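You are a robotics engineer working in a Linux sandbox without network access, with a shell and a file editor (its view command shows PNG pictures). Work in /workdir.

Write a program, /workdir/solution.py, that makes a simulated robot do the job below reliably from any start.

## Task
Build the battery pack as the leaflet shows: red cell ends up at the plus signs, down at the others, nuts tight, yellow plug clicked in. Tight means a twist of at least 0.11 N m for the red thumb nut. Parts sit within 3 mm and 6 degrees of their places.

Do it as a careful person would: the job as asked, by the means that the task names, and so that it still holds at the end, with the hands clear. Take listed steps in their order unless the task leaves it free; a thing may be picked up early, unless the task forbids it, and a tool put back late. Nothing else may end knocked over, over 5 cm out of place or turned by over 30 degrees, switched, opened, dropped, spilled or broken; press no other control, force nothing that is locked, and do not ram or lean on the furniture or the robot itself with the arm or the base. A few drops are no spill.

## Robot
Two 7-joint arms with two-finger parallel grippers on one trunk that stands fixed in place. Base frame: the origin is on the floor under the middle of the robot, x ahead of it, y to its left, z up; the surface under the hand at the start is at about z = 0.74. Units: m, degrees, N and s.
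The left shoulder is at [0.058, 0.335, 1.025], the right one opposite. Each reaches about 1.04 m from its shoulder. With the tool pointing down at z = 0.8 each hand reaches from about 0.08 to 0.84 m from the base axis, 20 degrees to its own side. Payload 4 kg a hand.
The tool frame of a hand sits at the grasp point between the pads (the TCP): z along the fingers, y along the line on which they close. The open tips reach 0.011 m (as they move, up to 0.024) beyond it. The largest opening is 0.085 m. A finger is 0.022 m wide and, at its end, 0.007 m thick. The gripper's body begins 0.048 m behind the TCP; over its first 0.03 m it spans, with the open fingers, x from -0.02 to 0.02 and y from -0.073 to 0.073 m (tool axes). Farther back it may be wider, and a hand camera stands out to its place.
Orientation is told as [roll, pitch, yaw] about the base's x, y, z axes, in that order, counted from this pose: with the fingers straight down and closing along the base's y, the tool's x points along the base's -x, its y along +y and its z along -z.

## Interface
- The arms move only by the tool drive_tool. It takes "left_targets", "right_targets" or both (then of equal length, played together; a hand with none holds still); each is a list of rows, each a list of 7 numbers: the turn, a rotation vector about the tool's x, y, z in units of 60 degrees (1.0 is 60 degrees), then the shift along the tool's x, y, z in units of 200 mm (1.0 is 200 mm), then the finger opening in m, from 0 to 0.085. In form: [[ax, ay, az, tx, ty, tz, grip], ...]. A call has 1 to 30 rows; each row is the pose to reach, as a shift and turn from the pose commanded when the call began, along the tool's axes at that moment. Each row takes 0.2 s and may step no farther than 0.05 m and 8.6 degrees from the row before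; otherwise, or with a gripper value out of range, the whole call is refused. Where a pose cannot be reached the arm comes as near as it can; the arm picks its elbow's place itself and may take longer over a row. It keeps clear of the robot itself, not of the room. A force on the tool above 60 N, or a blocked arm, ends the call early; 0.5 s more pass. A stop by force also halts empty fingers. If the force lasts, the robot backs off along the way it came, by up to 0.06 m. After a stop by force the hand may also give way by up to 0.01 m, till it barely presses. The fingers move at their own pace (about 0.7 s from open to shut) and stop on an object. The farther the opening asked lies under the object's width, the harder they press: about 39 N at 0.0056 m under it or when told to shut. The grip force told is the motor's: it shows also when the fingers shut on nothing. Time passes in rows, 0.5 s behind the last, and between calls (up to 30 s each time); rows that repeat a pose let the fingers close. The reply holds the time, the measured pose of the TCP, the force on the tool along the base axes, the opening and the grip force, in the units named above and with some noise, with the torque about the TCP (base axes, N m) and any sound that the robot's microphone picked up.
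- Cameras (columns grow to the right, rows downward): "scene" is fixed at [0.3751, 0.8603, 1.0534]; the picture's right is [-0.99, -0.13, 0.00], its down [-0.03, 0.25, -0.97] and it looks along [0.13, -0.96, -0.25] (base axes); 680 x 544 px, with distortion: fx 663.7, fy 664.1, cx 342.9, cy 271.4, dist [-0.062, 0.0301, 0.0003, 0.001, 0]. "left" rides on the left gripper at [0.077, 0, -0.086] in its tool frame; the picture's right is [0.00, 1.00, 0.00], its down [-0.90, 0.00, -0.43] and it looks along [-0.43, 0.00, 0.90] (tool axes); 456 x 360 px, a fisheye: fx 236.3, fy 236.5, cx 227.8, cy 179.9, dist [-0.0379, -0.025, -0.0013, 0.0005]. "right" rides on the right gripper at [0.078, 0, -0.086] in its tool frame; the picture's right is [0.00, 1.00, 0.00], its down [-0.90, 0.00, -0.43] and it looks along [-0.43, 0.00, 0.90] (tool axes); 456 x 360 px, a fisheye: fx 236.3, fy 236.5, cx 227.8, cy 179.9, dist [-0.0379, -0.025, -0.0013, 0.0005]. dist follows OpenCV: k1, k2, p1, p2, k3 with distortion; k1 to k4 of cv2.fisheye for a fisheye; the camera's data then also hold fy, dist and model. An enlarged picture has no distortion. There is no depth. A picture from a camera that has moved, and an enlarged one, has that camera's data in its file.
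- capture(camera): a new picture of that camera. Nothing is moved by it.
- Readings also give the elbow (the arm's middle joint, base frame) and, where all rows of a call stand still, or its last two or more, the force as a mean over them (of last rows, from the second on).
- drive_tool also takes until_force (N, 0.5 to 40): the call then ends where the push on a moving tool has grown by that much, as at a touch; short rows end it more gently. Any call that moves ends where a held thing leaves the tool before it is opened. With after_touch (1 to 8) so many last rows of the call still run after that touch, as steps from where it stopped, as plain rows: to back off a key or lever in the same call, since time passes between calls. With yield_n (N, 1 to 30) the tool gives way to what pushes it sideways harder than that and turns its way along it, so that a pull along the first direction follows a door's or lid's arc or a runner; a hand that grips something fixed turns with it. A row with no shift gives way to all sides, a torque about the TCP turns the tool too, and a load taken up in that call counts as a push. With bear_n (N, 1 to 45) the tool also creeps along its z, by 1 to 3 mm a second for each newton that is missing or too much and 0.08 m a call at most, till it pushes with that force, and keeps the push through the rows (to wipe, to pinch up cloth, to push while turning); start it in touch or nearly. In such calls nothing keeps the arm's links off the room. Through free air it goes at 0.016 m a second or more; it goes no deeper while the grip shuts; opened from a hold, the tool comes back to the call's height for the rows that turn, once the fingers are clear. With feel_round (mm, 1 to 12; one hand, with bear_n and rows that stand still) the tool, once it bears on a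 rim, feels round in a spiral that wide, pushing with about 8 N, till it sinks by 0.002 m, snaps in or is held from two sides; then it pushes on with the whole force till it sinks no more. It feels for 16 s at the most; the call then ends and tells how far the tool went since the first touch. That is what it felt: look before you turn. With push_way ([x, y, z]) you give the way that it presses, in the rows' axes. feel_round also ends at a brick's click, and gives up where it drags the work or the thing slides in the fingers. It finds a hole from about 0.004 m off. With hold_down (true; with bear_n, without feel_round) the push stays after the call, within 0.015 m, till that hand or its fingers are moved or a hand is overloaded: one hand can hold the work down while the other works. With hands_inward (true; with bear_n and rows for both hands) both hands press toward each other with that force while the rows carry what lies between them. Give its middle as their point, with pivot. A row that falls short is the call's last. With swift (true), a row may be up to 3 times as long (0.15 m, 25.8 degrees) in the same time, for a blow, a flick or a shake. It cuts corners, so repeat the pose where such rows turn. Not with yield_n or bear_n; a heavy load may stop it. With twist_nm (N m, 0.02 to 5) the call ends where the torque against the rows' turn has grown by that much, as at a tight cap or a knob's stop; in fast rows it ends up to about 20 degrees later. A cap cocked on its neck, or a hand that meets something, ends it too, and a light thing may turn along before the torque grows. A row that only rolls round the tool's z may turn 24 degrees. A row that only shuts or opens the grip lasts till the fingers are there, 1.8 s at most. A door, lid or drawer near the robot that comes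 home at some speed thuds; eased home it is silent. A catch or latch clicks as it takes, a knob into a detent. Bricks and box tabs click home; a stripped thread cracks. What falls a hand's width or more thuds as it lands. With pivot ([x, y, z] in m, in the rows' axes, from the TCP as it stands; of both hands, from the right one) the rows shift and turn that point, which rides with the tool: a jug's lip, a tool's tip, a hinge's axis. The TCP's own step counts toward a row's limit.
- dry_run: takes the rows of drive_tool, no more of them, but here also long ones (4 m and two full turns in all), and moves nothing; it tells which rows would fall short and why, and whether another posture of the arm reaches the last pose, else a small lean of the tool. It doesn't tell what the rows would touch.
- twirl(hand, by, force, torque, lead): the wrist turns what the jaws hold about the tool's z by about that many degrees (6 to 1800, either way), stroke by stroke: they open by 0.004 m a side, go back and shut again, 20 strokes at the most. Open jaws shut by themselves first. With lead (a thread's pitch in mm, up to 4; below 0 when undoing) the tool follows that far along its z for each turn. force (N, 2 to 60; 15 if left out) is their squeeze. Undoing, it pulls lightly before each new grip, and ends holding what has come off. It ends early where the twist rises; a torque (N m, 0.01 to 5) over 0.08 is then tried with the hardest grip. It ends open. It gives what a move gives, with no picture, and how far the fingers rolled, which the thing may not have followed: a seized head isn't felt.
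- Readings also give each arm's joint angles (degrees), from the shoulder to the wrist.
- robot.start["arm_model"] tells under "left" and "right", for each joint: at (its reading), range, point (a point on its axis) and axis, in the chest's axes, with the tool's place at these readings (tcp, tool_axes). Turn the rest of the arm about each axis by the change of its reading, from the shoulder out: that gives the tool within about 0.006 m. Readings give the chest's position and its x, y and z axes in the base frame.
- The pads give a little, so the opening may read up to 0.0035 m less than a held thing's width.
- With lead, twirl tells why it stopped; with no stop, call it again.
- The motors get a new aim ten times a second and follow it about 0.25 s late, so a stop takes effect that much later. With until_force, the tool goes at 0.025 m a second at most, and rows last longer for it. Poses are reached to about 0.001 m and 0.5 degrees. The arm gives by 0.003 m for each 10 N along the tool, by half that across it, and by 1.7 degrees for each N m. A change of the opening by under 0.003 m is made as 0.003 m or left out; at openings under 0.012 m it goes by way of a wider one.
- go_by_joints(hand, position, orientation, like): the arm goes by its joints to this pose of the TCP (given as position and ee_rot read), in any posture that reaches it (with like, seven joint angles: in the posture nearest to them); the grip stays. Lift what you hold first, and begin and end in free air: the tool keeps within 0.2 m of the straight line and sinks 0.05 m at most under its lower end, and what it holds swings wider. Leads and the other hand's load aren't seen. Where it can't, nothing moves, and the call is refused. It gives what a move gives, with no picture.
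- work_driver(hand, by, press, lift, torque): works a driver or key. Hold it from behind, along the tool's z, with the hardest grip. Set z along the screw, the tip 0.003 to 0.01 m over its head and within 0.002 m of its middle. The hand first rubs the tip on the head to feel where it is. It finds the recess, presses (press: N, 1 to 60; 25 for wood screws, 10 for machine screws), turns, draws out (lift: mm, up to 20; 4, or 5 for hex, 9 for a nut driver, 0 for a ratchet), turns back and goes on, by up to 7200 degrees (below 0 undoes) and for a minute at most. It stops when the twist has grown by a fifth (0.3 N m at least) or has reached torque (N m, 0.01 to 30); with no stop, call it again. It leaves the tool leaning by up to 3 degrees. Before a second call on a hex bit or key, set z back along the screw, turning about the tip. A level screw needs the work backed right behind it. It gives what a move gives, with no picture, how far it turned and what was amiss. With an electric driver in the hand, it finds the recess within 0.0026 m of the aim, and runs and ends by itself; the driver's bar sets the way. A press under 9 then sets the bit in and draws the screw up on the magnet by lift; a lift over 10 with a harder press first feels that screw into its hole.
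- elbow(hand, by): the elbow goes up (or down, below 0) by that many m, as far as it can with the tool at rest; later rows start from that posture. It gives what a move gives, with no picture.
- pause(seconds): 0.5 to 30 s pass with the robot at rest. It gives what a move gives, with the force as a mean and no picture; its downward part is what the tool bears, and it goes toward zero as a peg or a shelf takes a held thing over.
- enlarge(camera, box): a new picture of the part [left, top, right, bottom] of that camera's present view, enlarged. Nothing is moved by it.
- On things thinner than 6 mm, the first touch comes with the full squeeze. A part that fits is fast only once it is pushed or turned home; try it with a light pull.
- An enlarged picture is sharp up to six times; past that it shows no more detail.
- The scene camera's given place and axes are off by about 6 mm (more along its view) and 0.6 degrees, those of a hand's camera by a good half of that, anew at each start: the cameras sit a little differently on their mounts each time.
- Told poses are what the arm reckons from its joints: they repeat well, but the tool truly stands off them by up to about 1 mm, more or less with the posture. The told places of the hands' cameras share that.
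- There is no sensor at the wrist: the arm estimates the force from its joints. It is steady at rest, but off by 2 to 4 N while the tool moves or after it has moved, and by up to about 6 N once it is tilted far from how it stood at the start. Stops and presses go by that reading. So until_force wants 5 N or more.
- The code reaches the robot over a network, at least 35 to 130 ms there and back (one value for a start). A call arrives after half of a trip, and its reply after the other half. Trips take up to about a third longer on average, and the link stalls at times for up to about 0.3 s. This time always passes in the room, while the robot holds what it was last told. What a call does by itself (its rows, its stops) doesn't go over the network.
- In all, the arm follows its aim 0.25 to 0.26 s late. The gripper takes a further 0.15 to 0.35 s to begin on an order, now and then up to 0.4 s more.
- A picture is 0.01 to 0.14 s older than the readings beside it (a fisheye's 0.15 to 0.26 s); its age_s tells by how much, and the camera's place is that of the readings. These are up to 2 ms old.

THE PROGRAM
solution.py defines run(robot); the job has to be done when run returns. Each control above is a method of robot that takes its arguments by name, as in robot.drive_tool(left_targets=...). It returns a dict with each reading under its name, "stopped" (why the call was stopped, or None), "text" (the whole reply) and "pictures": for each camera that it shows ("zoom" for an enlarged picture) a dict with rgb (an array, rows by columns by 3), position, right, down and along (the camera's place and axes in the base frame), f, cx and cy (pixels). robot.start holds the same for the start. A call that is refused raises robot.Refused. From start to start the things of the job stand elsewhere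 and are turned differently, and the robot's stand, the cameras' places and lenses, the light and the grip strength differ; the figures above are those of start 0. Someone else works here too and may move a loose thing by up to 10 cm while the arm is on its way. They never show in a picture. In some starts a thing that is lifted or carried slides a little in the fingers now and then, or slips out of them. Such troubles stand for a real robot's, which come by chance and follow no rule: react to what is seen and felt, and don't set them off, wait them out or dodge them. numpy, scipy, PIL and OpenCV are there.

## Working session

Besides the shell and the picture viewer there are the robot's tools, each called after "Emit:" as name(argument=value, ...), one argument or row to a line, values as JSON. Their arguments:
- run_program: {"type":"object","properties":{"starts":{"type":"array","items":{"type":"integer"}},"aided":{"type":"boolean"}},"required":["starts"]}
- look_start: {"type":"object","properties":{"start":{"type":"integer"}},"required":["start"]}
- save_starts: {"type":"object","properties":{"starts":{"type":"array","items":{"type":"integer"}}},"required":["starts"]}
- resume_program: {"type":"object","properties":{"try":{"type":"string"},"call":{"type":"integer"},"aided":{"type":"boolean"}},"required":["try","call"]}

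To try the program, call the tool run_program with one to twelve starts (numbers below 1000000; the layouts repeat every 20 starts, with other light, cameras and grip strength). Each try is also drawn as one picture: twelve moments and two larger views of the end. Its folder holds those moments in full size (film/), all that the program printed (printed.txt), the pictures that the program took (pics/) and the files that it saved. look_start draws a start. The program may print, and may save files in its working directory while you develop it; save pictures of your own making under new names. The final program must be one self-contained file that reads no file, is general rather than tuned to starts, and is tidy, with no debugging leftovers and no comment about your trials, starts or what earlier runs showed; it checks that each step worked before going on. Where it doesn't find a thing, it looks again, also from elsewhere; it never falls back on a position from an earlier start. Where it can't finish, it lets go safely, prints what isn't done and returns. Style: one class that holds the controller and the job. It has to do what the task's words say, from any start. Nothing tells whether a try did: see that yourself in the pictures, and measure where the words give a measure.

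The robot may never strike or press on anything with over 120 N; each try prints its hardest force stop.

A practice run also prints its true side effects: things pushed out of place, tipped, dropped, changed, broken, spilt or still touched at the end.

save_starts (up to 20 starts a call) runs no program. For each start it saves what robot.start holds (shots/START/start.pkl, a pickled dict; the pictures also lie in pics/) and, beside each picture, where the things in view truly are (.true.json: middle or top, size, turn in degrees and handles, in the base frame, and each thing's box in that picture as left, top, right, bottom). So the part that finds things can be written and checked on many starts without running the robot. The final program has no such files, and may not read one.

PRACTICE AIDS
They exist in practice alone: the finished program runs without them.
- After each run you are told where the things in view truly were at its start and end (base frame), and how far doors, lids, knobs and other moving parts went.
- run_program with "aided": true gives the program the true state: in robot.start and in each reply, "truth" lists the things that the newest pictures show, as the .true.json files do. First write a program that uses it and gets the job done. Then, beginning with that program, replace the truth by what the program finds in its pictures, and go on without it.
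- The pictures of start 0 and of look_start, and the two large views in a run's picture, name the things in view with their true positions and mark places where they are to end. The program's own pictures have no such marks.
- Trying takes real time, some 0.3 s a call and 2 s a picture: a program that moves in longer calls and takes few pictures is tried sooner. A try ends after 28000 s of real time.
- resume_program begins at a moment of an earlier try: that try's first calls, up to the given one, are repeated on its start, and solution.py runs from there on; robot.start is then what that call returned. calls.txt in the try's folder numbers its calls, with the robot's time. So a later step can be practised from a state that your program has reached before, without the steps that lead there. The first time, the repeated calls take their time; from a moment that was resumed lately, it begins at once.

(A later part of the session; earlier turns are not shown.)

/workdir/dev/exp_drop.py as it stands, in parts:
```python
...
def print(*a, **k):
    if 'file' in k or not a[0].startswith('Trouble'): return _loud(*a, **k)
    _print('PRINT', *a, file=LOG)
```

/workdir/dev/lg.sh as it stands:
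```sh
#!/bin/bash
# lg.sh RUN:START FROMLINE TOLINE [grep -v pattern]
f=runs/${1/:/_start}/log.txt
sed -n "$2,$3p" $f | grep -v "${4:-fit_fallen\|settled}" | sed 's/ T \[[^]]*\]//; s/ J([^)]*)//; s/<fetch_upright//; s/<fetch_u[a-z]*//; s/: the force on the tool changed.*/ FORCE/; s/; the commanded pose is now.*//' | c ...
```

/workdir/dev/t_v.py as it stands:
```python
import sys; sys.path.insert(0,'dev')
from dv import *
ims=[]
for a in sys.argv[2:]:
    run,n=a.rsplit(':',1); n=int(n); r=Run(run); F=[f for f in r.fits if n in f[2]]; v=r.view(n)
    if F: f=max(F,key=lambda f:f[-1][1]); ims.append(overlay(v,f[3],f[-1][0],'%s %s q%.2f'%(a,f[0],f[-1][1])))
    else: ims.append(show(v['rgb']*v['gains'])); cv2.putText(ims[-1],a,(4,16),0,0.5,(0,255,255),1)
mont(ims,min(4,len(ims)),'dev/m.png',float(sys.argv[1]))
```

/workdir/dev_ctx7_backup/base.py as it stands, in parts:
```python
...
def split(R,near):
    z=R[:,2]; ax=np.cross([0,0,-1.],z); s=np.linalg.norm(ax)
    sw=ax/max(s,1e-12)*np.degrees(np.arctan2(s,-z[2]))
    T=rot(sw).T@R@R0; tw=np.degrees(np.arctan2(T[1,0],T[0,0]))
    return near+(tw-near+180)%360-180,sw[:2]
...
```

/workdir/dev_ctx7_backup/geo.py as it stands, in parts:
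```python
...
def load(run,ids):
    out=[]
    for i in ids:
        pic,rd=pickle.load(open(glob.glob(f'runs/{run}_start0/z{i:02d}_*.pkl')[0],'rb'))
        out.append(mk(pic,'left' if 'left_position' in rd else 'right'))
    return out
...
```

```bash
cd /workdir && export OMP_NUM_THREADS=1; python3 dev/t_v.py 1 019:608:729 019:608:731 019:608:734 019:612:899 019:612:901 019:615:717 019:615:719 019:615:725; grep "fit_fallen plug \[729\|fit_fallen plug \[731" runs/019_start608/log.txt | cut -c1-110
```

```text
   fit fit_fallen plug [729] x4 q 0.90 [476.47 -57.09 748.48 | -1.0 -0.3 143.0] d [10.33 -0.85 2.09 | 1.1 0.7 
   fit fit_fallen plug [729, 732] x1 q 0.92 [476.42 -56.65 747.51 | 0.4 -0.1 143.4] d [0.31 -0.31 -0.97 | 0.5 
   fit fit_fallen plug [729, 732] x1 q 0.92 [476.42 -56.65 747.51 | 0.4 -0.1 143.4] d [0.30 -0.32 -0.88 | 0.0 
   fit fit_fallen plug [729, 732] x1 q 0.92 [476.42 -56.65 747.51 | 0.4 -0.1 143.4] d [0.29 -0.33 -0.80 | -0.4
   fit fit_fallen plug [729] x120 q 0.68 [485.09 -86.28 820.36 | -19.1 87.9 63.2] d [35.40 73.99 18.05 | -92.6
   fit fit_fallen plug [729, 732] x1 q 0.32 [485.14 -86.46 820.78 | -19.4 87.8 63.2] d [-0.45 0.06 -0.07 | -0.
   fit fit_fallen plug [729, 732] x1 q 0.26 [483.11 -69.06 770.18 | 44.1 123.8 99.4] d [25.84 -40.88 10.00 | 1
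   fit fit_fallen plug [729, 732] x1 q 0.15 [486.73 -80.38 792.23 | -67.1 -105.5 -127.2] d [-6.40 -15.87 6.53 
   fit fit_fallen plug [729] x120 q 0.72 [475.15 -53.75 742.63 | -37.9 -121.8 -50.6] d [3.74 0.91 0.30 | -13.8
   fit fit_fallen plug [729, 732] x1 q 0.51 [476.31 -56.10 745.74 | -50.4 -150.3 -44.0] d [1.32 0.48 -3.81 | 1
   fit fit_fallen plug [729, 732] x1 q 0.42 [474.04 -53.10 738.96 | -37.7 -123.4 -30.9] d [-2.18 2.05 -2.17 | 
   fit fit_fallen plug [729, 732] x1 q 0.38 [462.53 -45.26 739.62 | -10.7 -44.0 -36.8] d [-5.27 1.64 5.51 | 23
   fit fit_fallen plug [729, 732] x1 q 0.92 [476.42 -56.65 747.51 | 0.4 -0.1 143.4] d [0.28 0.43 -1.11 | 7.0 0
   fit fit_fallen plug [729, 732] x1 q 0.92 [476.42 -56.65 747.51 | 0.4 -0.1 143.4] d [0.30 0.29 -1.30 | 0.1 -
   fit fit_fallen plug [729, 732] x1 q 0.92 [476.42 -56.65 747.50 | 0.4 0.0 143.4] d [0.33 0.12 -1.46 | -6.9 -
   fit fit_fallen plug [729, 732] x1 q 0.65 [476.48 -56.53 746.80 | 48.5 141.7 74.3] d [0.01 -0.68 0.58 | 2.0 
   fit fit_fallen plug [729, 732] x1 q 0.63 [476.49 -56.56 746.88 | 48.3 141.3 74.7] d [0.08 -1.43 -0.06 | 33.
   fit fit_fallen plug [729, 732] x1 q 0.48 [476.44 -55.72 745.08 | 16.9 25.3 143.8] d [0.91 -3.65 -1.30 | -37
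   fit fit_fallen plug [729, 732] x1 q 0.92 [476.42 -56.64 747.44 | -56.3 -170.4 -0.3] d [-0.66 -0.44 1.34 | 6
   fit fit_fallen plug [729, 732] x1 q 0.40 [475.03 -54.16 740.11 | -39.9 -137.4 -20.0] d [-5.88 1.26 -1.36 | 
   fit fit_fallen plug [729, 732] x1 q 0.40 [462.46 -45.01 739.02 | -10.4 -43.5 -37.3] d [-11.00 1.82 0.69 | 7
   fit fit_fallen plug [729, 732] x1 q 0.88 [476.25 -56.24 746.37 | -0.0 -0.0 143.4] d [0.38 -0.23 -0.00 | 0.0
```

View /workdir/dev/m.png

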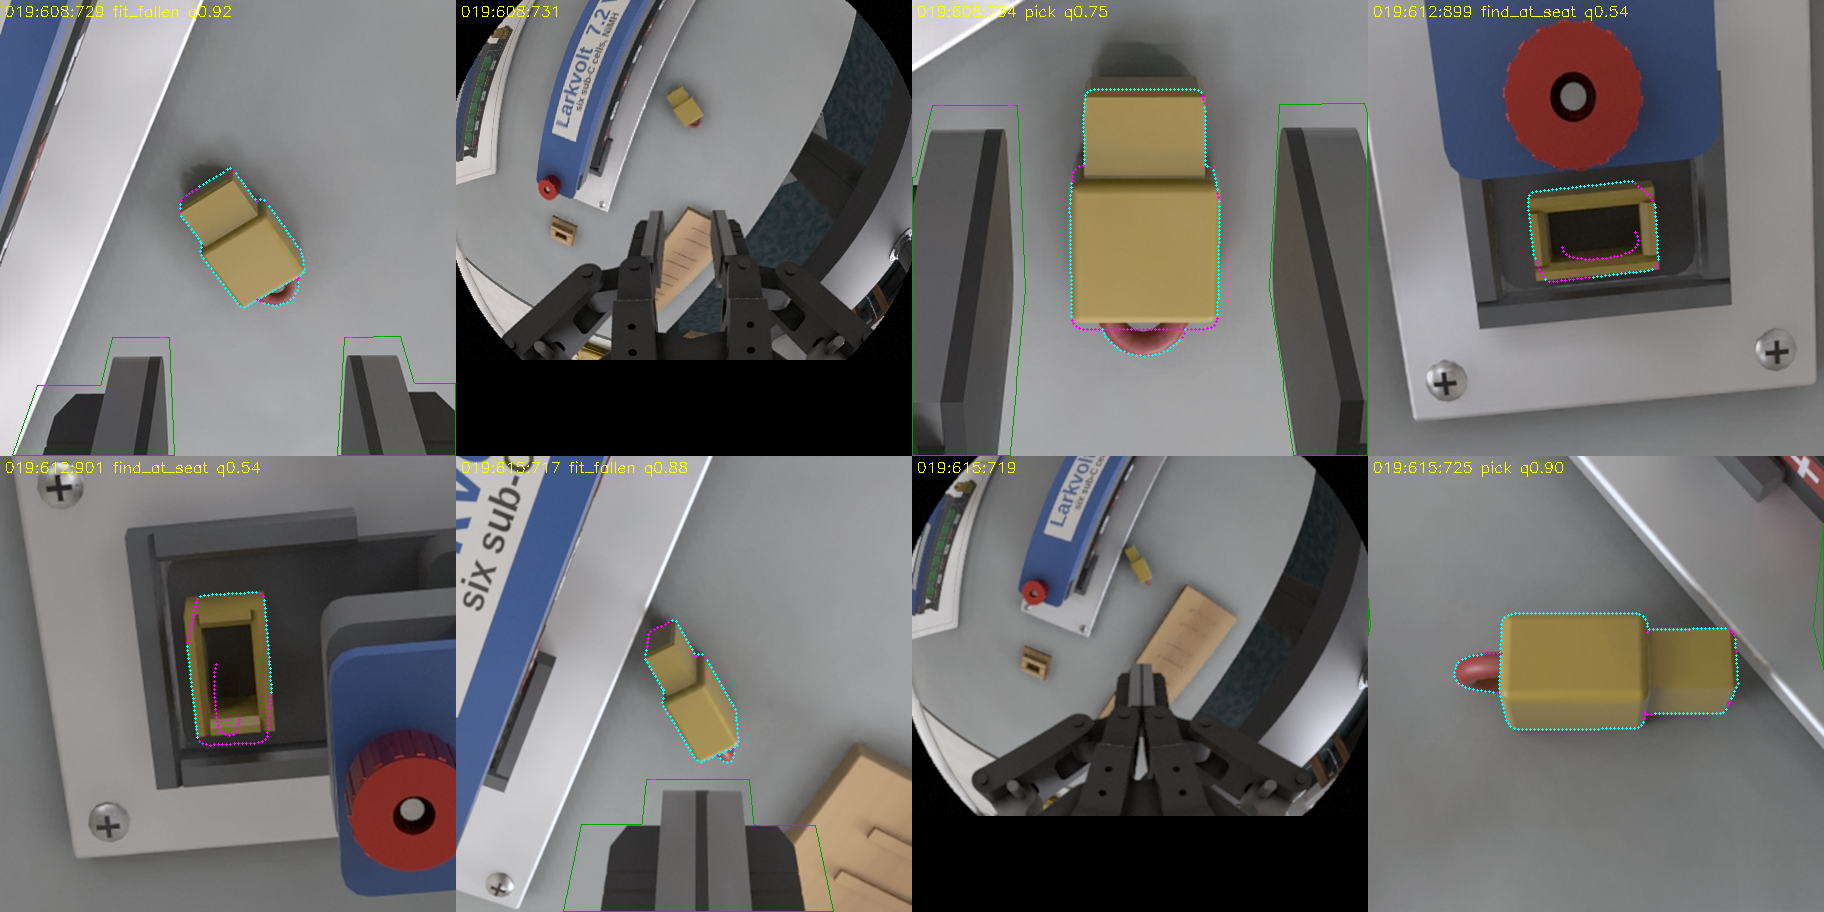

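```bash
cd /workdir && python3 - <<'E'
import json,glob
for s in range(20):
    T={}
    for f in glob.glob(f'shots/{s}/pics/*.true.json'):
        d=json.load(open(f)); d=d if isinstance(d,list) else d.get('things',d)
        for t in d: T[(t['name'],tuple(round(c,3) for c in t.get('centre',t.get('top',[0]))))]=t
    out=[]
    for n in ('cell holder','grey cell frame','blue pack cover','yellow arming plug','copper link'):
        out.append(n.split()[-1]+':'+','.join(str(round(t.get('yaw',999))) for k,t in T.items() if k[0]==n))
    print(s,' '.join(out))
E
ls runs/018_start500 runs/018_start500/film | head -40; tail -30 runs/018_start500/printed.txt
```

```text
0 holder: frame:-78 cover:-99 plug:-127 link:4,39,22
1 holder: frame:-106 cover:166 plug:-8 link:136,-96,79
2 holder: frame:-88 cover:-100 plug:79 link:112,85,132
3 holder: frame:-94 cover:98 plug:163 link:16,-27,-140
4 holder:-96 frame:-86 cover:-86 plug:72 link:165,-124,-21
5 holder: frame:-77 cover:-76 plug:-38 link:-110,37,13
6 holder:-84 frame:119 cover:114 plug:-36 link:37,-74,100
7 holder:-84 frame:97 cover:-110 plug:-41 link:-112,-37,-4
8 holder:-94 frame:-105 cover:-130 plug:114 link:4,53,22
9 holder:-97 frame:-97 cover:-102 plug:-37 link:-133,67,-139
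10 holder:-85 frame:-81 cover:-85 plug:23 link:2,-112
11 holder: frame:-85 cover:-77 plug:173 link:-47,61,147
12 holder: frame:100 cover:-159 plug:137 link:142,29,73
13 holder:-92 frame:-92 cover:-88 plug:-59 link:-104,121,-4
14 holder:-96 frame:-92 cover:69 plug:-60 link:24,51,61
15 holder:-93 frame:-67 cover:-99 plug:95 link:-111,6,-38
16 holder: frame:-79 cover:-139 plug:-131 link:-34,142,102
17 holder:-92 frame:93 cover:179 plug:89 link:-180,95,85
18 holder:-96 frame:-78 cover:86 plug:-137 link:45,-14,92
19 holder: frame:-79 cover:-90 plug:31 link:-112,-45,-71
runs/018_start500:
calls.txt
dev.pkl
film
film.png
log.txt
pics
printed.txt
solution.py

runs/018_start500/film:
00_0s.png
01_37s.png
02_82s.png
03_140s.png
04_198s.png
05_279s.png
06_387s.png
07_534s.png
08_706s.png
09_941s.png
10_1166s.png
11_1339s.png
The pack is built.
```

```bash
cd /workdir && ls runs/001*/pics runs/002*/pics | head -40; ls pics | head; ls dev/*.png
```

```text
dev/m.png
dev/m2.png
dev/m3.png
dev/m_cell.png
dev/m_link.png
dev/m_nut.pngls: cannot access 'runs/001*/pics': No such file or directory
ls: cannot access 'runs/002*/pics': No such file or directory
```

```bash
cd /workdir && ls runs | head -8; ls runs/018_start500/pics | head -12; python3 - <<'E'
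import cv2,glob,numpy as np
fs=sorted(glob.glob('runs/018_start500/pics/*right.png'))[:4]
ims=[cv2.imread(f) for f in fs]; print(fs)
cv2.imwrite('dev/m.png',np.hstack([cv2.resize(i[:230],None,fx=2.0,fy=2.0,interpolation=cv2.INTER_CUBIC) for i in ims[1:3]]))
E
```

```text
002_start0
003_start0
004_start0
005_start0
006_start0
007_start0
008_start0
009_start0
000_left.json
000_left.png
000_right.json
000_right.png
000_scene.json
000_scene.png
008_right.json
008_right.png
011_right.json
011_right.png
012_zoom.json
012_zoom.png
['runs/018_start500/pics/000_right.png', 'runs/018_start500/pics/008_right.png', 'runs/018_start500/pics/011_right.png', 'runs/018_start500/pics/015_right.png']
```

View /workdir/dev/m.png

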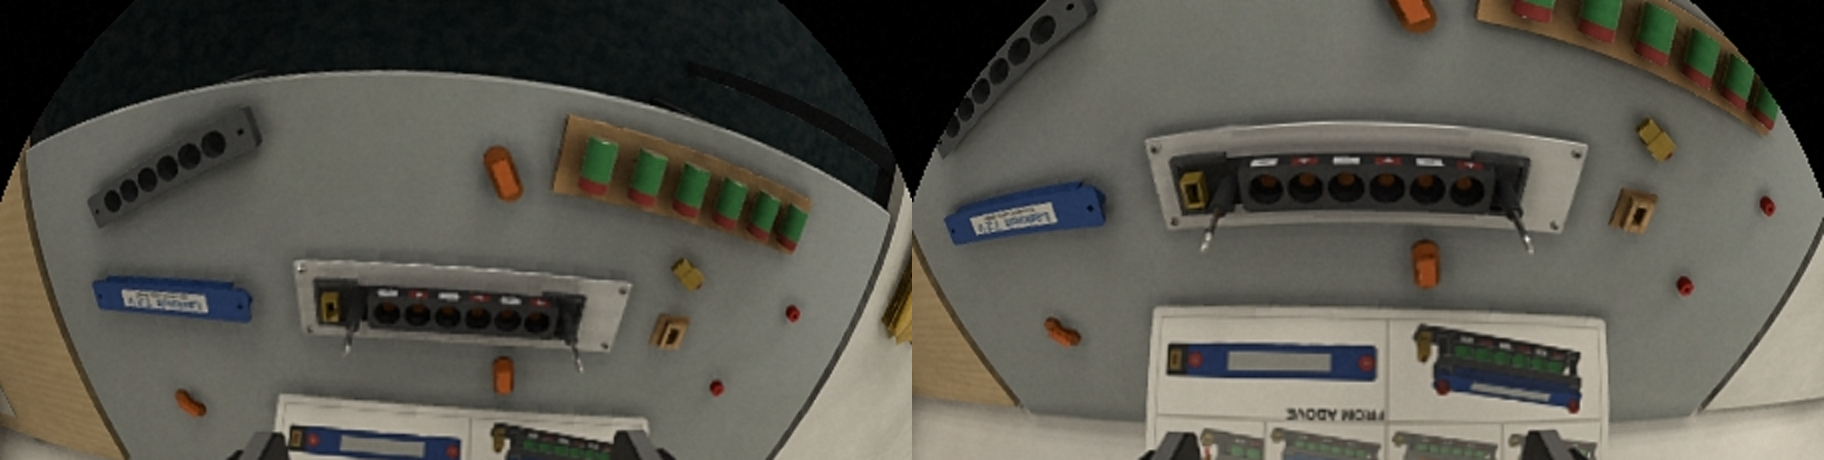

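```bash
cd /workdir && cat dev/ed.py dev/build.py; for k in plug nut link cell; do echo $k $(cat runs/01[489]_start*/log.txt | grep -A1 "fit find_at_seat $k" | grep -v "^--" | paste - - | sed 's/.* q \([0-9.]*\) .*seated \(.\).*/\2\1/' | sort | uniq -c | awk '{printf "%s:%s ", $2,$1}'); done; grep -h "dip plug" runs/019*/log.txt | cut -c1-50 | tr '\n' ';'
```

```text
def edit(path,*pairs):
    s=open(path).read()
    for old,new in zip(pairs[::2],pairs[1::2]):
        assert s.count(old)==1,(s.count(old),old)
        s=s.replace(old,new)
    open(path,'w').write(s)
def swap(path,start,end,new):
    s=open(path).read(); assert s.count(start)==1,start
    a=s.index(start); b=s.index(end,a); open(path,'w').write(s[:a]+new+s[b:])
G,J='dev/p1_geo.py','dev/p2_job.py'
"""python3 dev/build.py [final] [stop=N] [resume=RUN:CALL]"""
import sys,pickle,glob
opt=dict(a.split('=') if '=' in a else (a,1) for a in sys.argv[1:])
s=open('dev/p1_geo.py').read()+open('dev/p2_job.py').read()
if 'final' not in opt:
    res=None
    if 'resume' in opt:
        r,c=opt['resume'].split(':'); st=pickle.load(open(glob.glob(f'runs/{r}*/dev.pkl')[0],'rb'))[2]; res=(int(c),st[int(c)])
    s+=open('dev/tail.py').read()+(open('dev/exp_%s.py'%opt['exp']).read() if 'exp' in opt else '')+'\nSTOP=%r\nRESUME=%r\n'%(int(opt['stop']) if 'stop' in opt else None,res)
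open('solution.py','w').write(s)
compile(s,'solution.py','exec')
plug F0.54:2 F0.55:1 F0.59:1 F0.61:1 F0.62:1 F0.64:1 F0.69:1 F0.71:1 F0.72:2 F0.74:1 F0.76:2 F0.77:2 F0.79:1 F0.82:1 T0.60:1 T0.64:5 T0.65:6 T0.66:5 T0.68:1 T0.72:3 T0.73:4 T0.74:5
nut F0.13:1 F0.21:1 F0.30:1 T0.87:1 T0.88:1 T0.92:1 T0.93:10 T0.94:5 T0.95:15 T0.96:10 T0.97:10 T0.98:3
link F0.00:5 F0.03:1 F0.05:1 F0.07:1 T0.73:1 T0.75:1 T0.77:1 T0.79:2 T0.80:3 T0.81:6 T0.82:7 T0.83:5 T0.84:6 T0.85:5 T0.86:6 T0.87:6 T0.88:3 T0.89:7 T0.90:2 T0.91:2 T0.92:5 T0.93:5 T0.94:6 T0.96:5 T0.97:4
cell F0.00:5 F0.05:1 F1.00:1 T0.95:1 T1.00:209
   dip plug lag 1.81 off 0.11 -0.01;   dip plug lag 1.83 off -0.43 0.30;   dip plug lag 1.96 off -0.85 -0.02;   dip plug lag 1.77 off 0.21 0.67;   dip plug lag 1.76 off -0.13 0.35;   dip plug lag 1.50 off -0.34 -0.43;
```

```bash
cd /workdir && for s in 601 603 604 606 607 608 609 612 614 615; do echo == $s $(grep -c DROP runs/019_start$s/log.txt) drops $(grep -c "slipped" runs/019_start$s/log.txt) slips; grep -nE "PRINT" runs/019_start$s/log.txt | grep -v "slipped\|is built" | cut -c1-130; done
```

```text
== 601 11 drops 12 slips
== 603 12 drops 12 slips
647:PRINT Trouble: the right arm was stopped in row 3 (right hand): the held thing left the tool; the commanded pose is now the me
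== 604 11 drops 11 slips
84:PRINT Trouble: the right arm is at its limit.
307:PRINT Trouble: the right arm was stopped in row 3 (right hand): the held thing left the tool; the commanded pose is now the me
1187:PRINT Trouble: no link was found that can be picked up.
1258:PRINT Trouble: no link was found that can be picked up.
1301:PRINT Trouble: no link was found that can be picked up.
1825:PRINT Trouble: the left hand missed the plug.
== 606 10 drops 10 slips
222:PRINT Trouble: the right arm was stopped in row 3 (right hand): the held thing left the tool; the commanded pose is now the me
1319:PRINT Trouble: no nut was found that can be picked up.
1334:PRINT Trouble: no nut was found that can be picked up.
1349:PRINT Trouble: no nut was found that can be picked up.
1364:PRINT Trouble: no nut was found that can be picked up.
1379:PRINT Trouble: no nut was found that can be picked up.
== 607 8 drops 8 slips
== 608 8 drops 8 slips
482:PRINT Trouble: the left hand met something on its way to the cell.
537:PRINT Trouble: the left hand met something on its way to the cell.
1389:PRINT Trouble: the left hand missed the plug.
1430:PRINT Trouble: the left hand missed the plug.
1473:PRINT Trouble: the left hand missed the plug.
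1514:PRINT Trouble: the left hand missed the plug.
== 609 9 drops 9 slips
1003:PRINT Trouble: the right hand missed the cover.
== 612 12 drops 14 slips
745:PRINT Trouble: the right arm was dropped.
1702:PRINT Trouble: the plug can't be gripped where it is.
1707:PRINT Trouble: the plug can't be gripped where it is.
1712:PRINT Trouble: the plug can't be gripped where it is.
1717:PRINT Trouble: the plug can't be gripped where it is.
== 614 8 drops 7 slips
273:PRINT Trouble: the right arm was dropped.
997:PRINT Trouble: the right arm was stopped in row 1 (right hand): the held thing left the tool; the commanded pose is now the me
1083:PRINT Trouble: the right arm was stopped in row 1 (right hand): the held thing left the tool; the commanded pose is now the m
1916:PRINT Trouble: no plug was found that can be picked up.
2456:PRINT Trouble: no plug was found that can be picked up.
2987:PRINT Trouble: no plug was found that can be picked up.
3388:PRINT Trouble: no plug was found that can be picked up.
== 615 9 drops 10 slips
1285:PRINT Trouble: the left hand missed the plug.
1331:PRINT Trouble: the right hand missed the plug.
1333:PRINT Trouble: the right arm is at its limit.
1379:PRINT Trouble: the right hand missed the plug.
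1426:PRINT Trouble: the right hand missed the plug.
```

```bash
cd /workdir && grep -h -A1 "fit find_at_seat plug" runs/01[89]_start*/log.txt | grep -v "^--" | paste - - | sed 's/fit find_at_seat plug//; s/\[[^]|]*|[^]]*\] d/d/' | cut -c1-120 | head -34; echo; dev/lg.sh 019:606 1255 1335 | grep -i "STEP\|DROP\|TRUE\|PRINT\|spot\|PICK " | cut -c1-150; echo;  dev/lg.sh 019:604 1100 1420 | grep -i "STEP\|DROP\|TRUE\|PRINT\|spot\|PICK " | cut -c1-150
```

```text
    [531] x4 q 0.64 d [0.85 0.05 -0.78 | 0.1 -0.9 0.0]	   seated True
    [566] x4 q 0.66 d [0.78 0.42 -0.77 | 0.4 -1.2 0.2]	   seated True
    [564] x4 q 0.66 d [0.97 0.17 -1.42 | 0.4 -0.8 0.3]	   seated True
    [533] x4 q 0.65 d [1.15 0.17 -1.31 | 0.1 -0.8 0.1]	   seated True
    [669] x4 q 0.66 d [1.07 0.81 -0.85 | 0.9 -0.5 0.1]	   seated True
    [541] x4 q 0.66 d [0.48 0.39 -0.92 | 0.3 -0.8 0.1]	   seated True
    [562] x4 q 0.66 d [0.79 0.80 -1.14 | 0.3 -0.7 0.2]	   seated True
    [532] x4 q 0.65 d [0.90 -0.79 -2.37 | 0.3 -0.3 0.2]	   seated True
    [768] x4 q 0.65 d [1.27 0.69 -0.60 | 0.3 -1.5 0.2]	   seated True
    [541] x4 q 0.65 d [1.16 -0.08 -1.04 | 0.2 -1.0 0.2]	   seated True
    [899] x4 q 0.60 d [1.72 0.61 -1.67 | 0.4 -0.9 0.3]	   seated True
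    [840] x4 q 0.64 d [1.05 0.77 -1.32 | -0.1 -1.0 -0.0]	   seated True
    [1104] x4 q 0.64 d [0.24 0.18 -0.87 | 0.1 -0.9 0.4]	   seated True
    [821] x4 q 0.64 d [0.72 1.43 -0.89 | 0.1 -0.7 0.2]	   seated True
    [757] x4 q 0.68 d [1.19 0.44 -1.06 | 0.2 -1.3 -0.1]	   seated True
    [825] x4 q 0.65 d [0.40 0.88 -0.60 | 0.3 -1.2 0.1]	   seated True
    [899, 901] x4 q 0.54 d [-11.26 -1.59 1.25 | -0.4 4.1 7.5]	   seated False
    [903, 905] x4 q 0.54 d [-8.63 1.45 1.24 | 0.5 3.1 -4.9]	   seated False
    [907, 909] x4 q 0.55 d [-12.47 -1.64 1.09 | -0.5 4.4 8.3]	   seated False
    [911, 913] x4 q 0.59 d [-14.68 -0.15 1.18 | 0.2 4.5 -0.7]	   seated False

PICK nut [537.30 499.93 740.90 | 0.0 0.0 109.3] left cost 0.0 [0.00 0.00 27.50 | 0.0 0.0 0.0]
   fit pick nut [675] x1 q 0.91 [537.00 500.48 740.47 | -0.2 -0.2 108.7] d [0.62 0.10 -0.42 | -0.2 0.0 -0.7]
   TRUE red thumb nut [-92.  -1.  80.] yaw -28 tilt 0 [0.815, 0.828]
   TRUE red thumb nut [-92.   0.  77.] yaw 95 tilt 0 [0.812, 0.825]
   seated True
=== STEP nut [92.00 0.00 72.00 | 0.0 0.0 0.0] after call 694 t 1341 cpu 76
   spot nut 698 []
   spot nut 700 []
   spot nut 702 []
   spot nut 705 []
   spot nut 707 []
   spot nut 709 []
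PRINT Trouble: no nut was found that can be picked up.
   spot nut 712 []
   spot nut 714 []
   spot nut 716 []
   spot nut 719 []
   spot nut 721 []
   spot nut 723 []
PRINT Trouble: no nut was found that can be picked up.

PICK link [433.89 143.64 740.10 | -0.0 -0.0 -172.6] right cost 27.8 [15.20 0.00 33.90 | 0.0 24.0 0.0]
   fit pick link [645] x1 q 1.00 [433.90 143.52 740.25 | 2.2 0.7 -172.7] d [-0.00 0.12 0.15 | -0.4 1.5 -0.1]
DROP link right [52.01 -4.66 72.99 | 0.0 -0.0 -0.0]
   TRUE copper link [53. -9. 65.] yaw 0 tilt 0 [0.798, 0.813]
PRINT Trouble: the link slipped out of the right hand.
   spot link 666 ['[443.33 -78.18 740.09 | -0.0 -0.0 81.1]']
   spot link 668 ['[448.50 -94.19 740.09 | -0.0 -0.0 54.9]']
   spot link 674 []
   spot link 676 []
   spot link 679 ['[444.48 -77.61 740.09 | -0.0 -0.0 82.0]']
   spot link 681 []
   spot link 683 []
PRINT Trouble: no link was found that can be picked up.
   spot link 686 ['[440.91 -95.22 740.09 | -0.0 -0.0 83.3]']
   spot link 688 ['[422.31 -96.16 740.08 | -0.0 -0.0 77.4]', '[320.86 74.54 740.05 | -0.0 -0.0 82.0]']
   spot link 694 ['[439.01 -76.01 740.09 | -0.0 -0.0 5.7]']
   spot link 696 ['[424.46 -90.40 740.08 | -0.0 -0.0 5.3]', '[320.26 61.87 740.05 | -0.0 -0.0 111.2]', '[325.74 89.17 740.05 | -0.0 -0.0 57.0]']
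   spot link 702 []
   spot link 705 ['[443.77 -82.01 740.09 | -0.0 -0.0 82.8]']
   spot link 707 []
   spot link 709 []
PRINT Trouble: no link was found that can be picked up.
   spot link 712 ['[450.06 -71.24 740.09 | -0.0 -0.0 81.7]']
   spot link 714 ['[454.01 -95.30 740.09 | -0.0 -0.0 69.1]']
   spot link 720 []
   spot link 722 []
   spot link 725 ['[450.87 -69.58 740.09 | -0.0 -0.0 81.3]']
   spot link 727 []
   spot link 729 []
PRINT Trouble: no link was found that can be picked up.
   spot link 732 ['[445.85 -102.12 740.09 | -0.0 -0.0 84.3]']
   spot link 734 ['[408.97 -89.15 740.08 | -0.0 -0.0 84.1]', '[324.72 77.46 740.05 | -0.0 -0.0 79.3]']
   spot link 736 ['[422.95 -98.42 740.08 | -0.0 -0.0 83.2]', '[318.66 60.40 740.05 | -0.0 -0.0 120.7]', '[327.67 95.36 740.05 | -0.0 -0.0 83.9]', '[34
PICK link [437.64 -75.09 797.69 | 0.0 0.0 83.9] right cost 13.6 [0.00 0.00 31.50 | 0.0 0.0 180.0]
   fit pick link [742] x1 q 0.94 [438.20 -74.73 798.55 | 0.4 -0.6 83.9] d [0.41 -0.52 0.87 | -0.1 -0.6 -0.1]
   TRUE copper link [51. -2. 62.] yaw 0 tilt 8 [0.792, 0.811]
   seated True
=== STEP cover [0.00 0.00 58.00 | 0.0 0.0 0.0] after call 757 t 1334 cpu 98
   spot cover 763 ['[391.76 -314.35 740.09 | -0.0 -0.0 95.5]']
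   spot cover 765 ['[391.52 -314.92 740.09 | -0.0 -0.0 95.6]']
PICK cover [391.63 -314.24 739.90 | 0.0 0.0 95.6] right cost 0.0 [0.00 0.00 26.96 | 0.0 0.0 180.0]
   fit pick cover [768, 769] x1 q 1.00 [392.10 -314.51 739.78 | 0.1 -0.2 95.6] d [-0.31 -0.44 -0.11 | -0.1 -0.1 -0.0]
DROP cover right [169.70 -105.02 63.08 | 0.0 -0.1 -173.3]
   TRUE blue pack cover [ 185. -112.    7.] yaw -1 tilt 0 [0.74, 0.754]
PRINT Trouble: the cover slipped out of the right hand.
   spot cover 779 ['[321.74 -193.12 740.06 | -0.0 -0.0 82.5]']
   spot cover 781 ['[322.96 -157.83 740.06 | -0.0 -0.0 78.3]']
   spot cover 783 ['[324.87 -141.22 740.06 | -0.0 -0.0 75.3]']
PICK cover [321.37 -194.60 740.10 | 0.0 0.0 82.6] right cost 0.0 [0.00 0.00 26.96 | 0.0 0.0 180.0]
   fit pick cover [789, 790] x1 q 1.00 [321.92 -194.74 739.99 | 0.1 -0.2 82.6] d [-0.07 -0.56 -0.10 | -0.1 -0.2 -0.0]
```

```bash
cd /workdir && export OMP_NUM_THREADS=1; dev/lg.sh 019:606 1180 1480 | grep "STEP\|DROP\|TRUE\|PRINT\|spot nut [0-9]* \['\|PICK \|FAILED" | cut -c1-190; python3 dev/t_v.py 1 019:606:698 019:606:700 019:606:702 019:606:705 019:604:668 019:604:669 019:604:672 019:604:734
```

```text
PICK cover [482.15 -4.38 740.90 | 0.0 0.0 65.9] right cost 0.0 [0.00 0.00 26.96 | 0.0 0.0 180.0]
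=== STEP nut [-92.00 0.00 72.00 | 0.0 0.0 0.0] after call 635 t 1070 cpu 72
   spot nut 640 ['[627.25 266.72 740.91 | 0.0 -0.0 -23.3]', '[538.32 499.01 740.92 | 0.0 -0.0 84.6]']
   spot nut 642 ['[626.79 267.26 740.91 | 0.0 -0.0 -23.1]']
PICK nut [625.89 268.39 739.97 | 0.0 0.0 -23.8] left cost 0.0 [0.00 0.00 27.50 | 0.0 0.0 90.0]
DROP nut left [-92.00 -42.00 96.50 | -0.0 0.0 113.6]
   TRUE red thumb nut [ -79. -375. -687.] yaw 188 tilt 90 [0.044, 0.064]
PRINT Trouble: the nut slipped out of the left hand.
   spot nut 667 ['[538.14 499.63 740.93 | -0.0 -0.0 120.9]']
   spot nut 669 ['[537.66 500.12 740.93 | -0.0 -0.0 109.0]']
PICK nut [537.30 499.93 740.90 | 0.0 0.0 109.3] left cost 0.0 [0.00 0.00 27.50 | 0.0 0.0 0.0]
   TRUE red thumb nut [-92.  -1.  80.] yaw -28 tilt 0 [0.815, 0.828]
   TRUE red thumb nut [-92.   0.  77.] yaw 95 tilt 0 [0.812, 0.825]
=== STEP nut [92.00 0.00 72.00 | 0.0 0.0 0.0] after call 694 t 1341 cpu 76
PRINT Trouble: no nut was found that can be picked up.
PRINT Trouble: no nut was found that can be picked up.
PRINT Trouble: no nut was found that can be picked up.
PRINT Trouble: no nut was found that can be picked up.
PRINT Trouble: no nut was found that can be picked up.
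FAILED nut
=== STEP plug [116.00 0.00 22.00 | 0.0 -90.0 0.0] after call 765 t 1459 cpu 78
PICK plug [630.59 311.78 746.44 | 0.0 0.0 144.2] left cost 6.1 [-10.01 0.00 21.30 | 0.0 8.0 0.0]
DROP plug left [-144.00 -91.48 49.49 | 9.9 -18.9 -81.0]
   TRUE yellow arming plug [-82. -94.   5.] yaw 97 tilt 90 [0.74, 0.752]
PRINT Trouble: the plug slipped out of the left hand.
PICK plug [471.29 131.21 746.90 | 0.0 0.0 13.3] left cost 3.7 [-13.00 0.00 20.00 | 0.0 0.0 0.0]
PRINT The pack is built.
```

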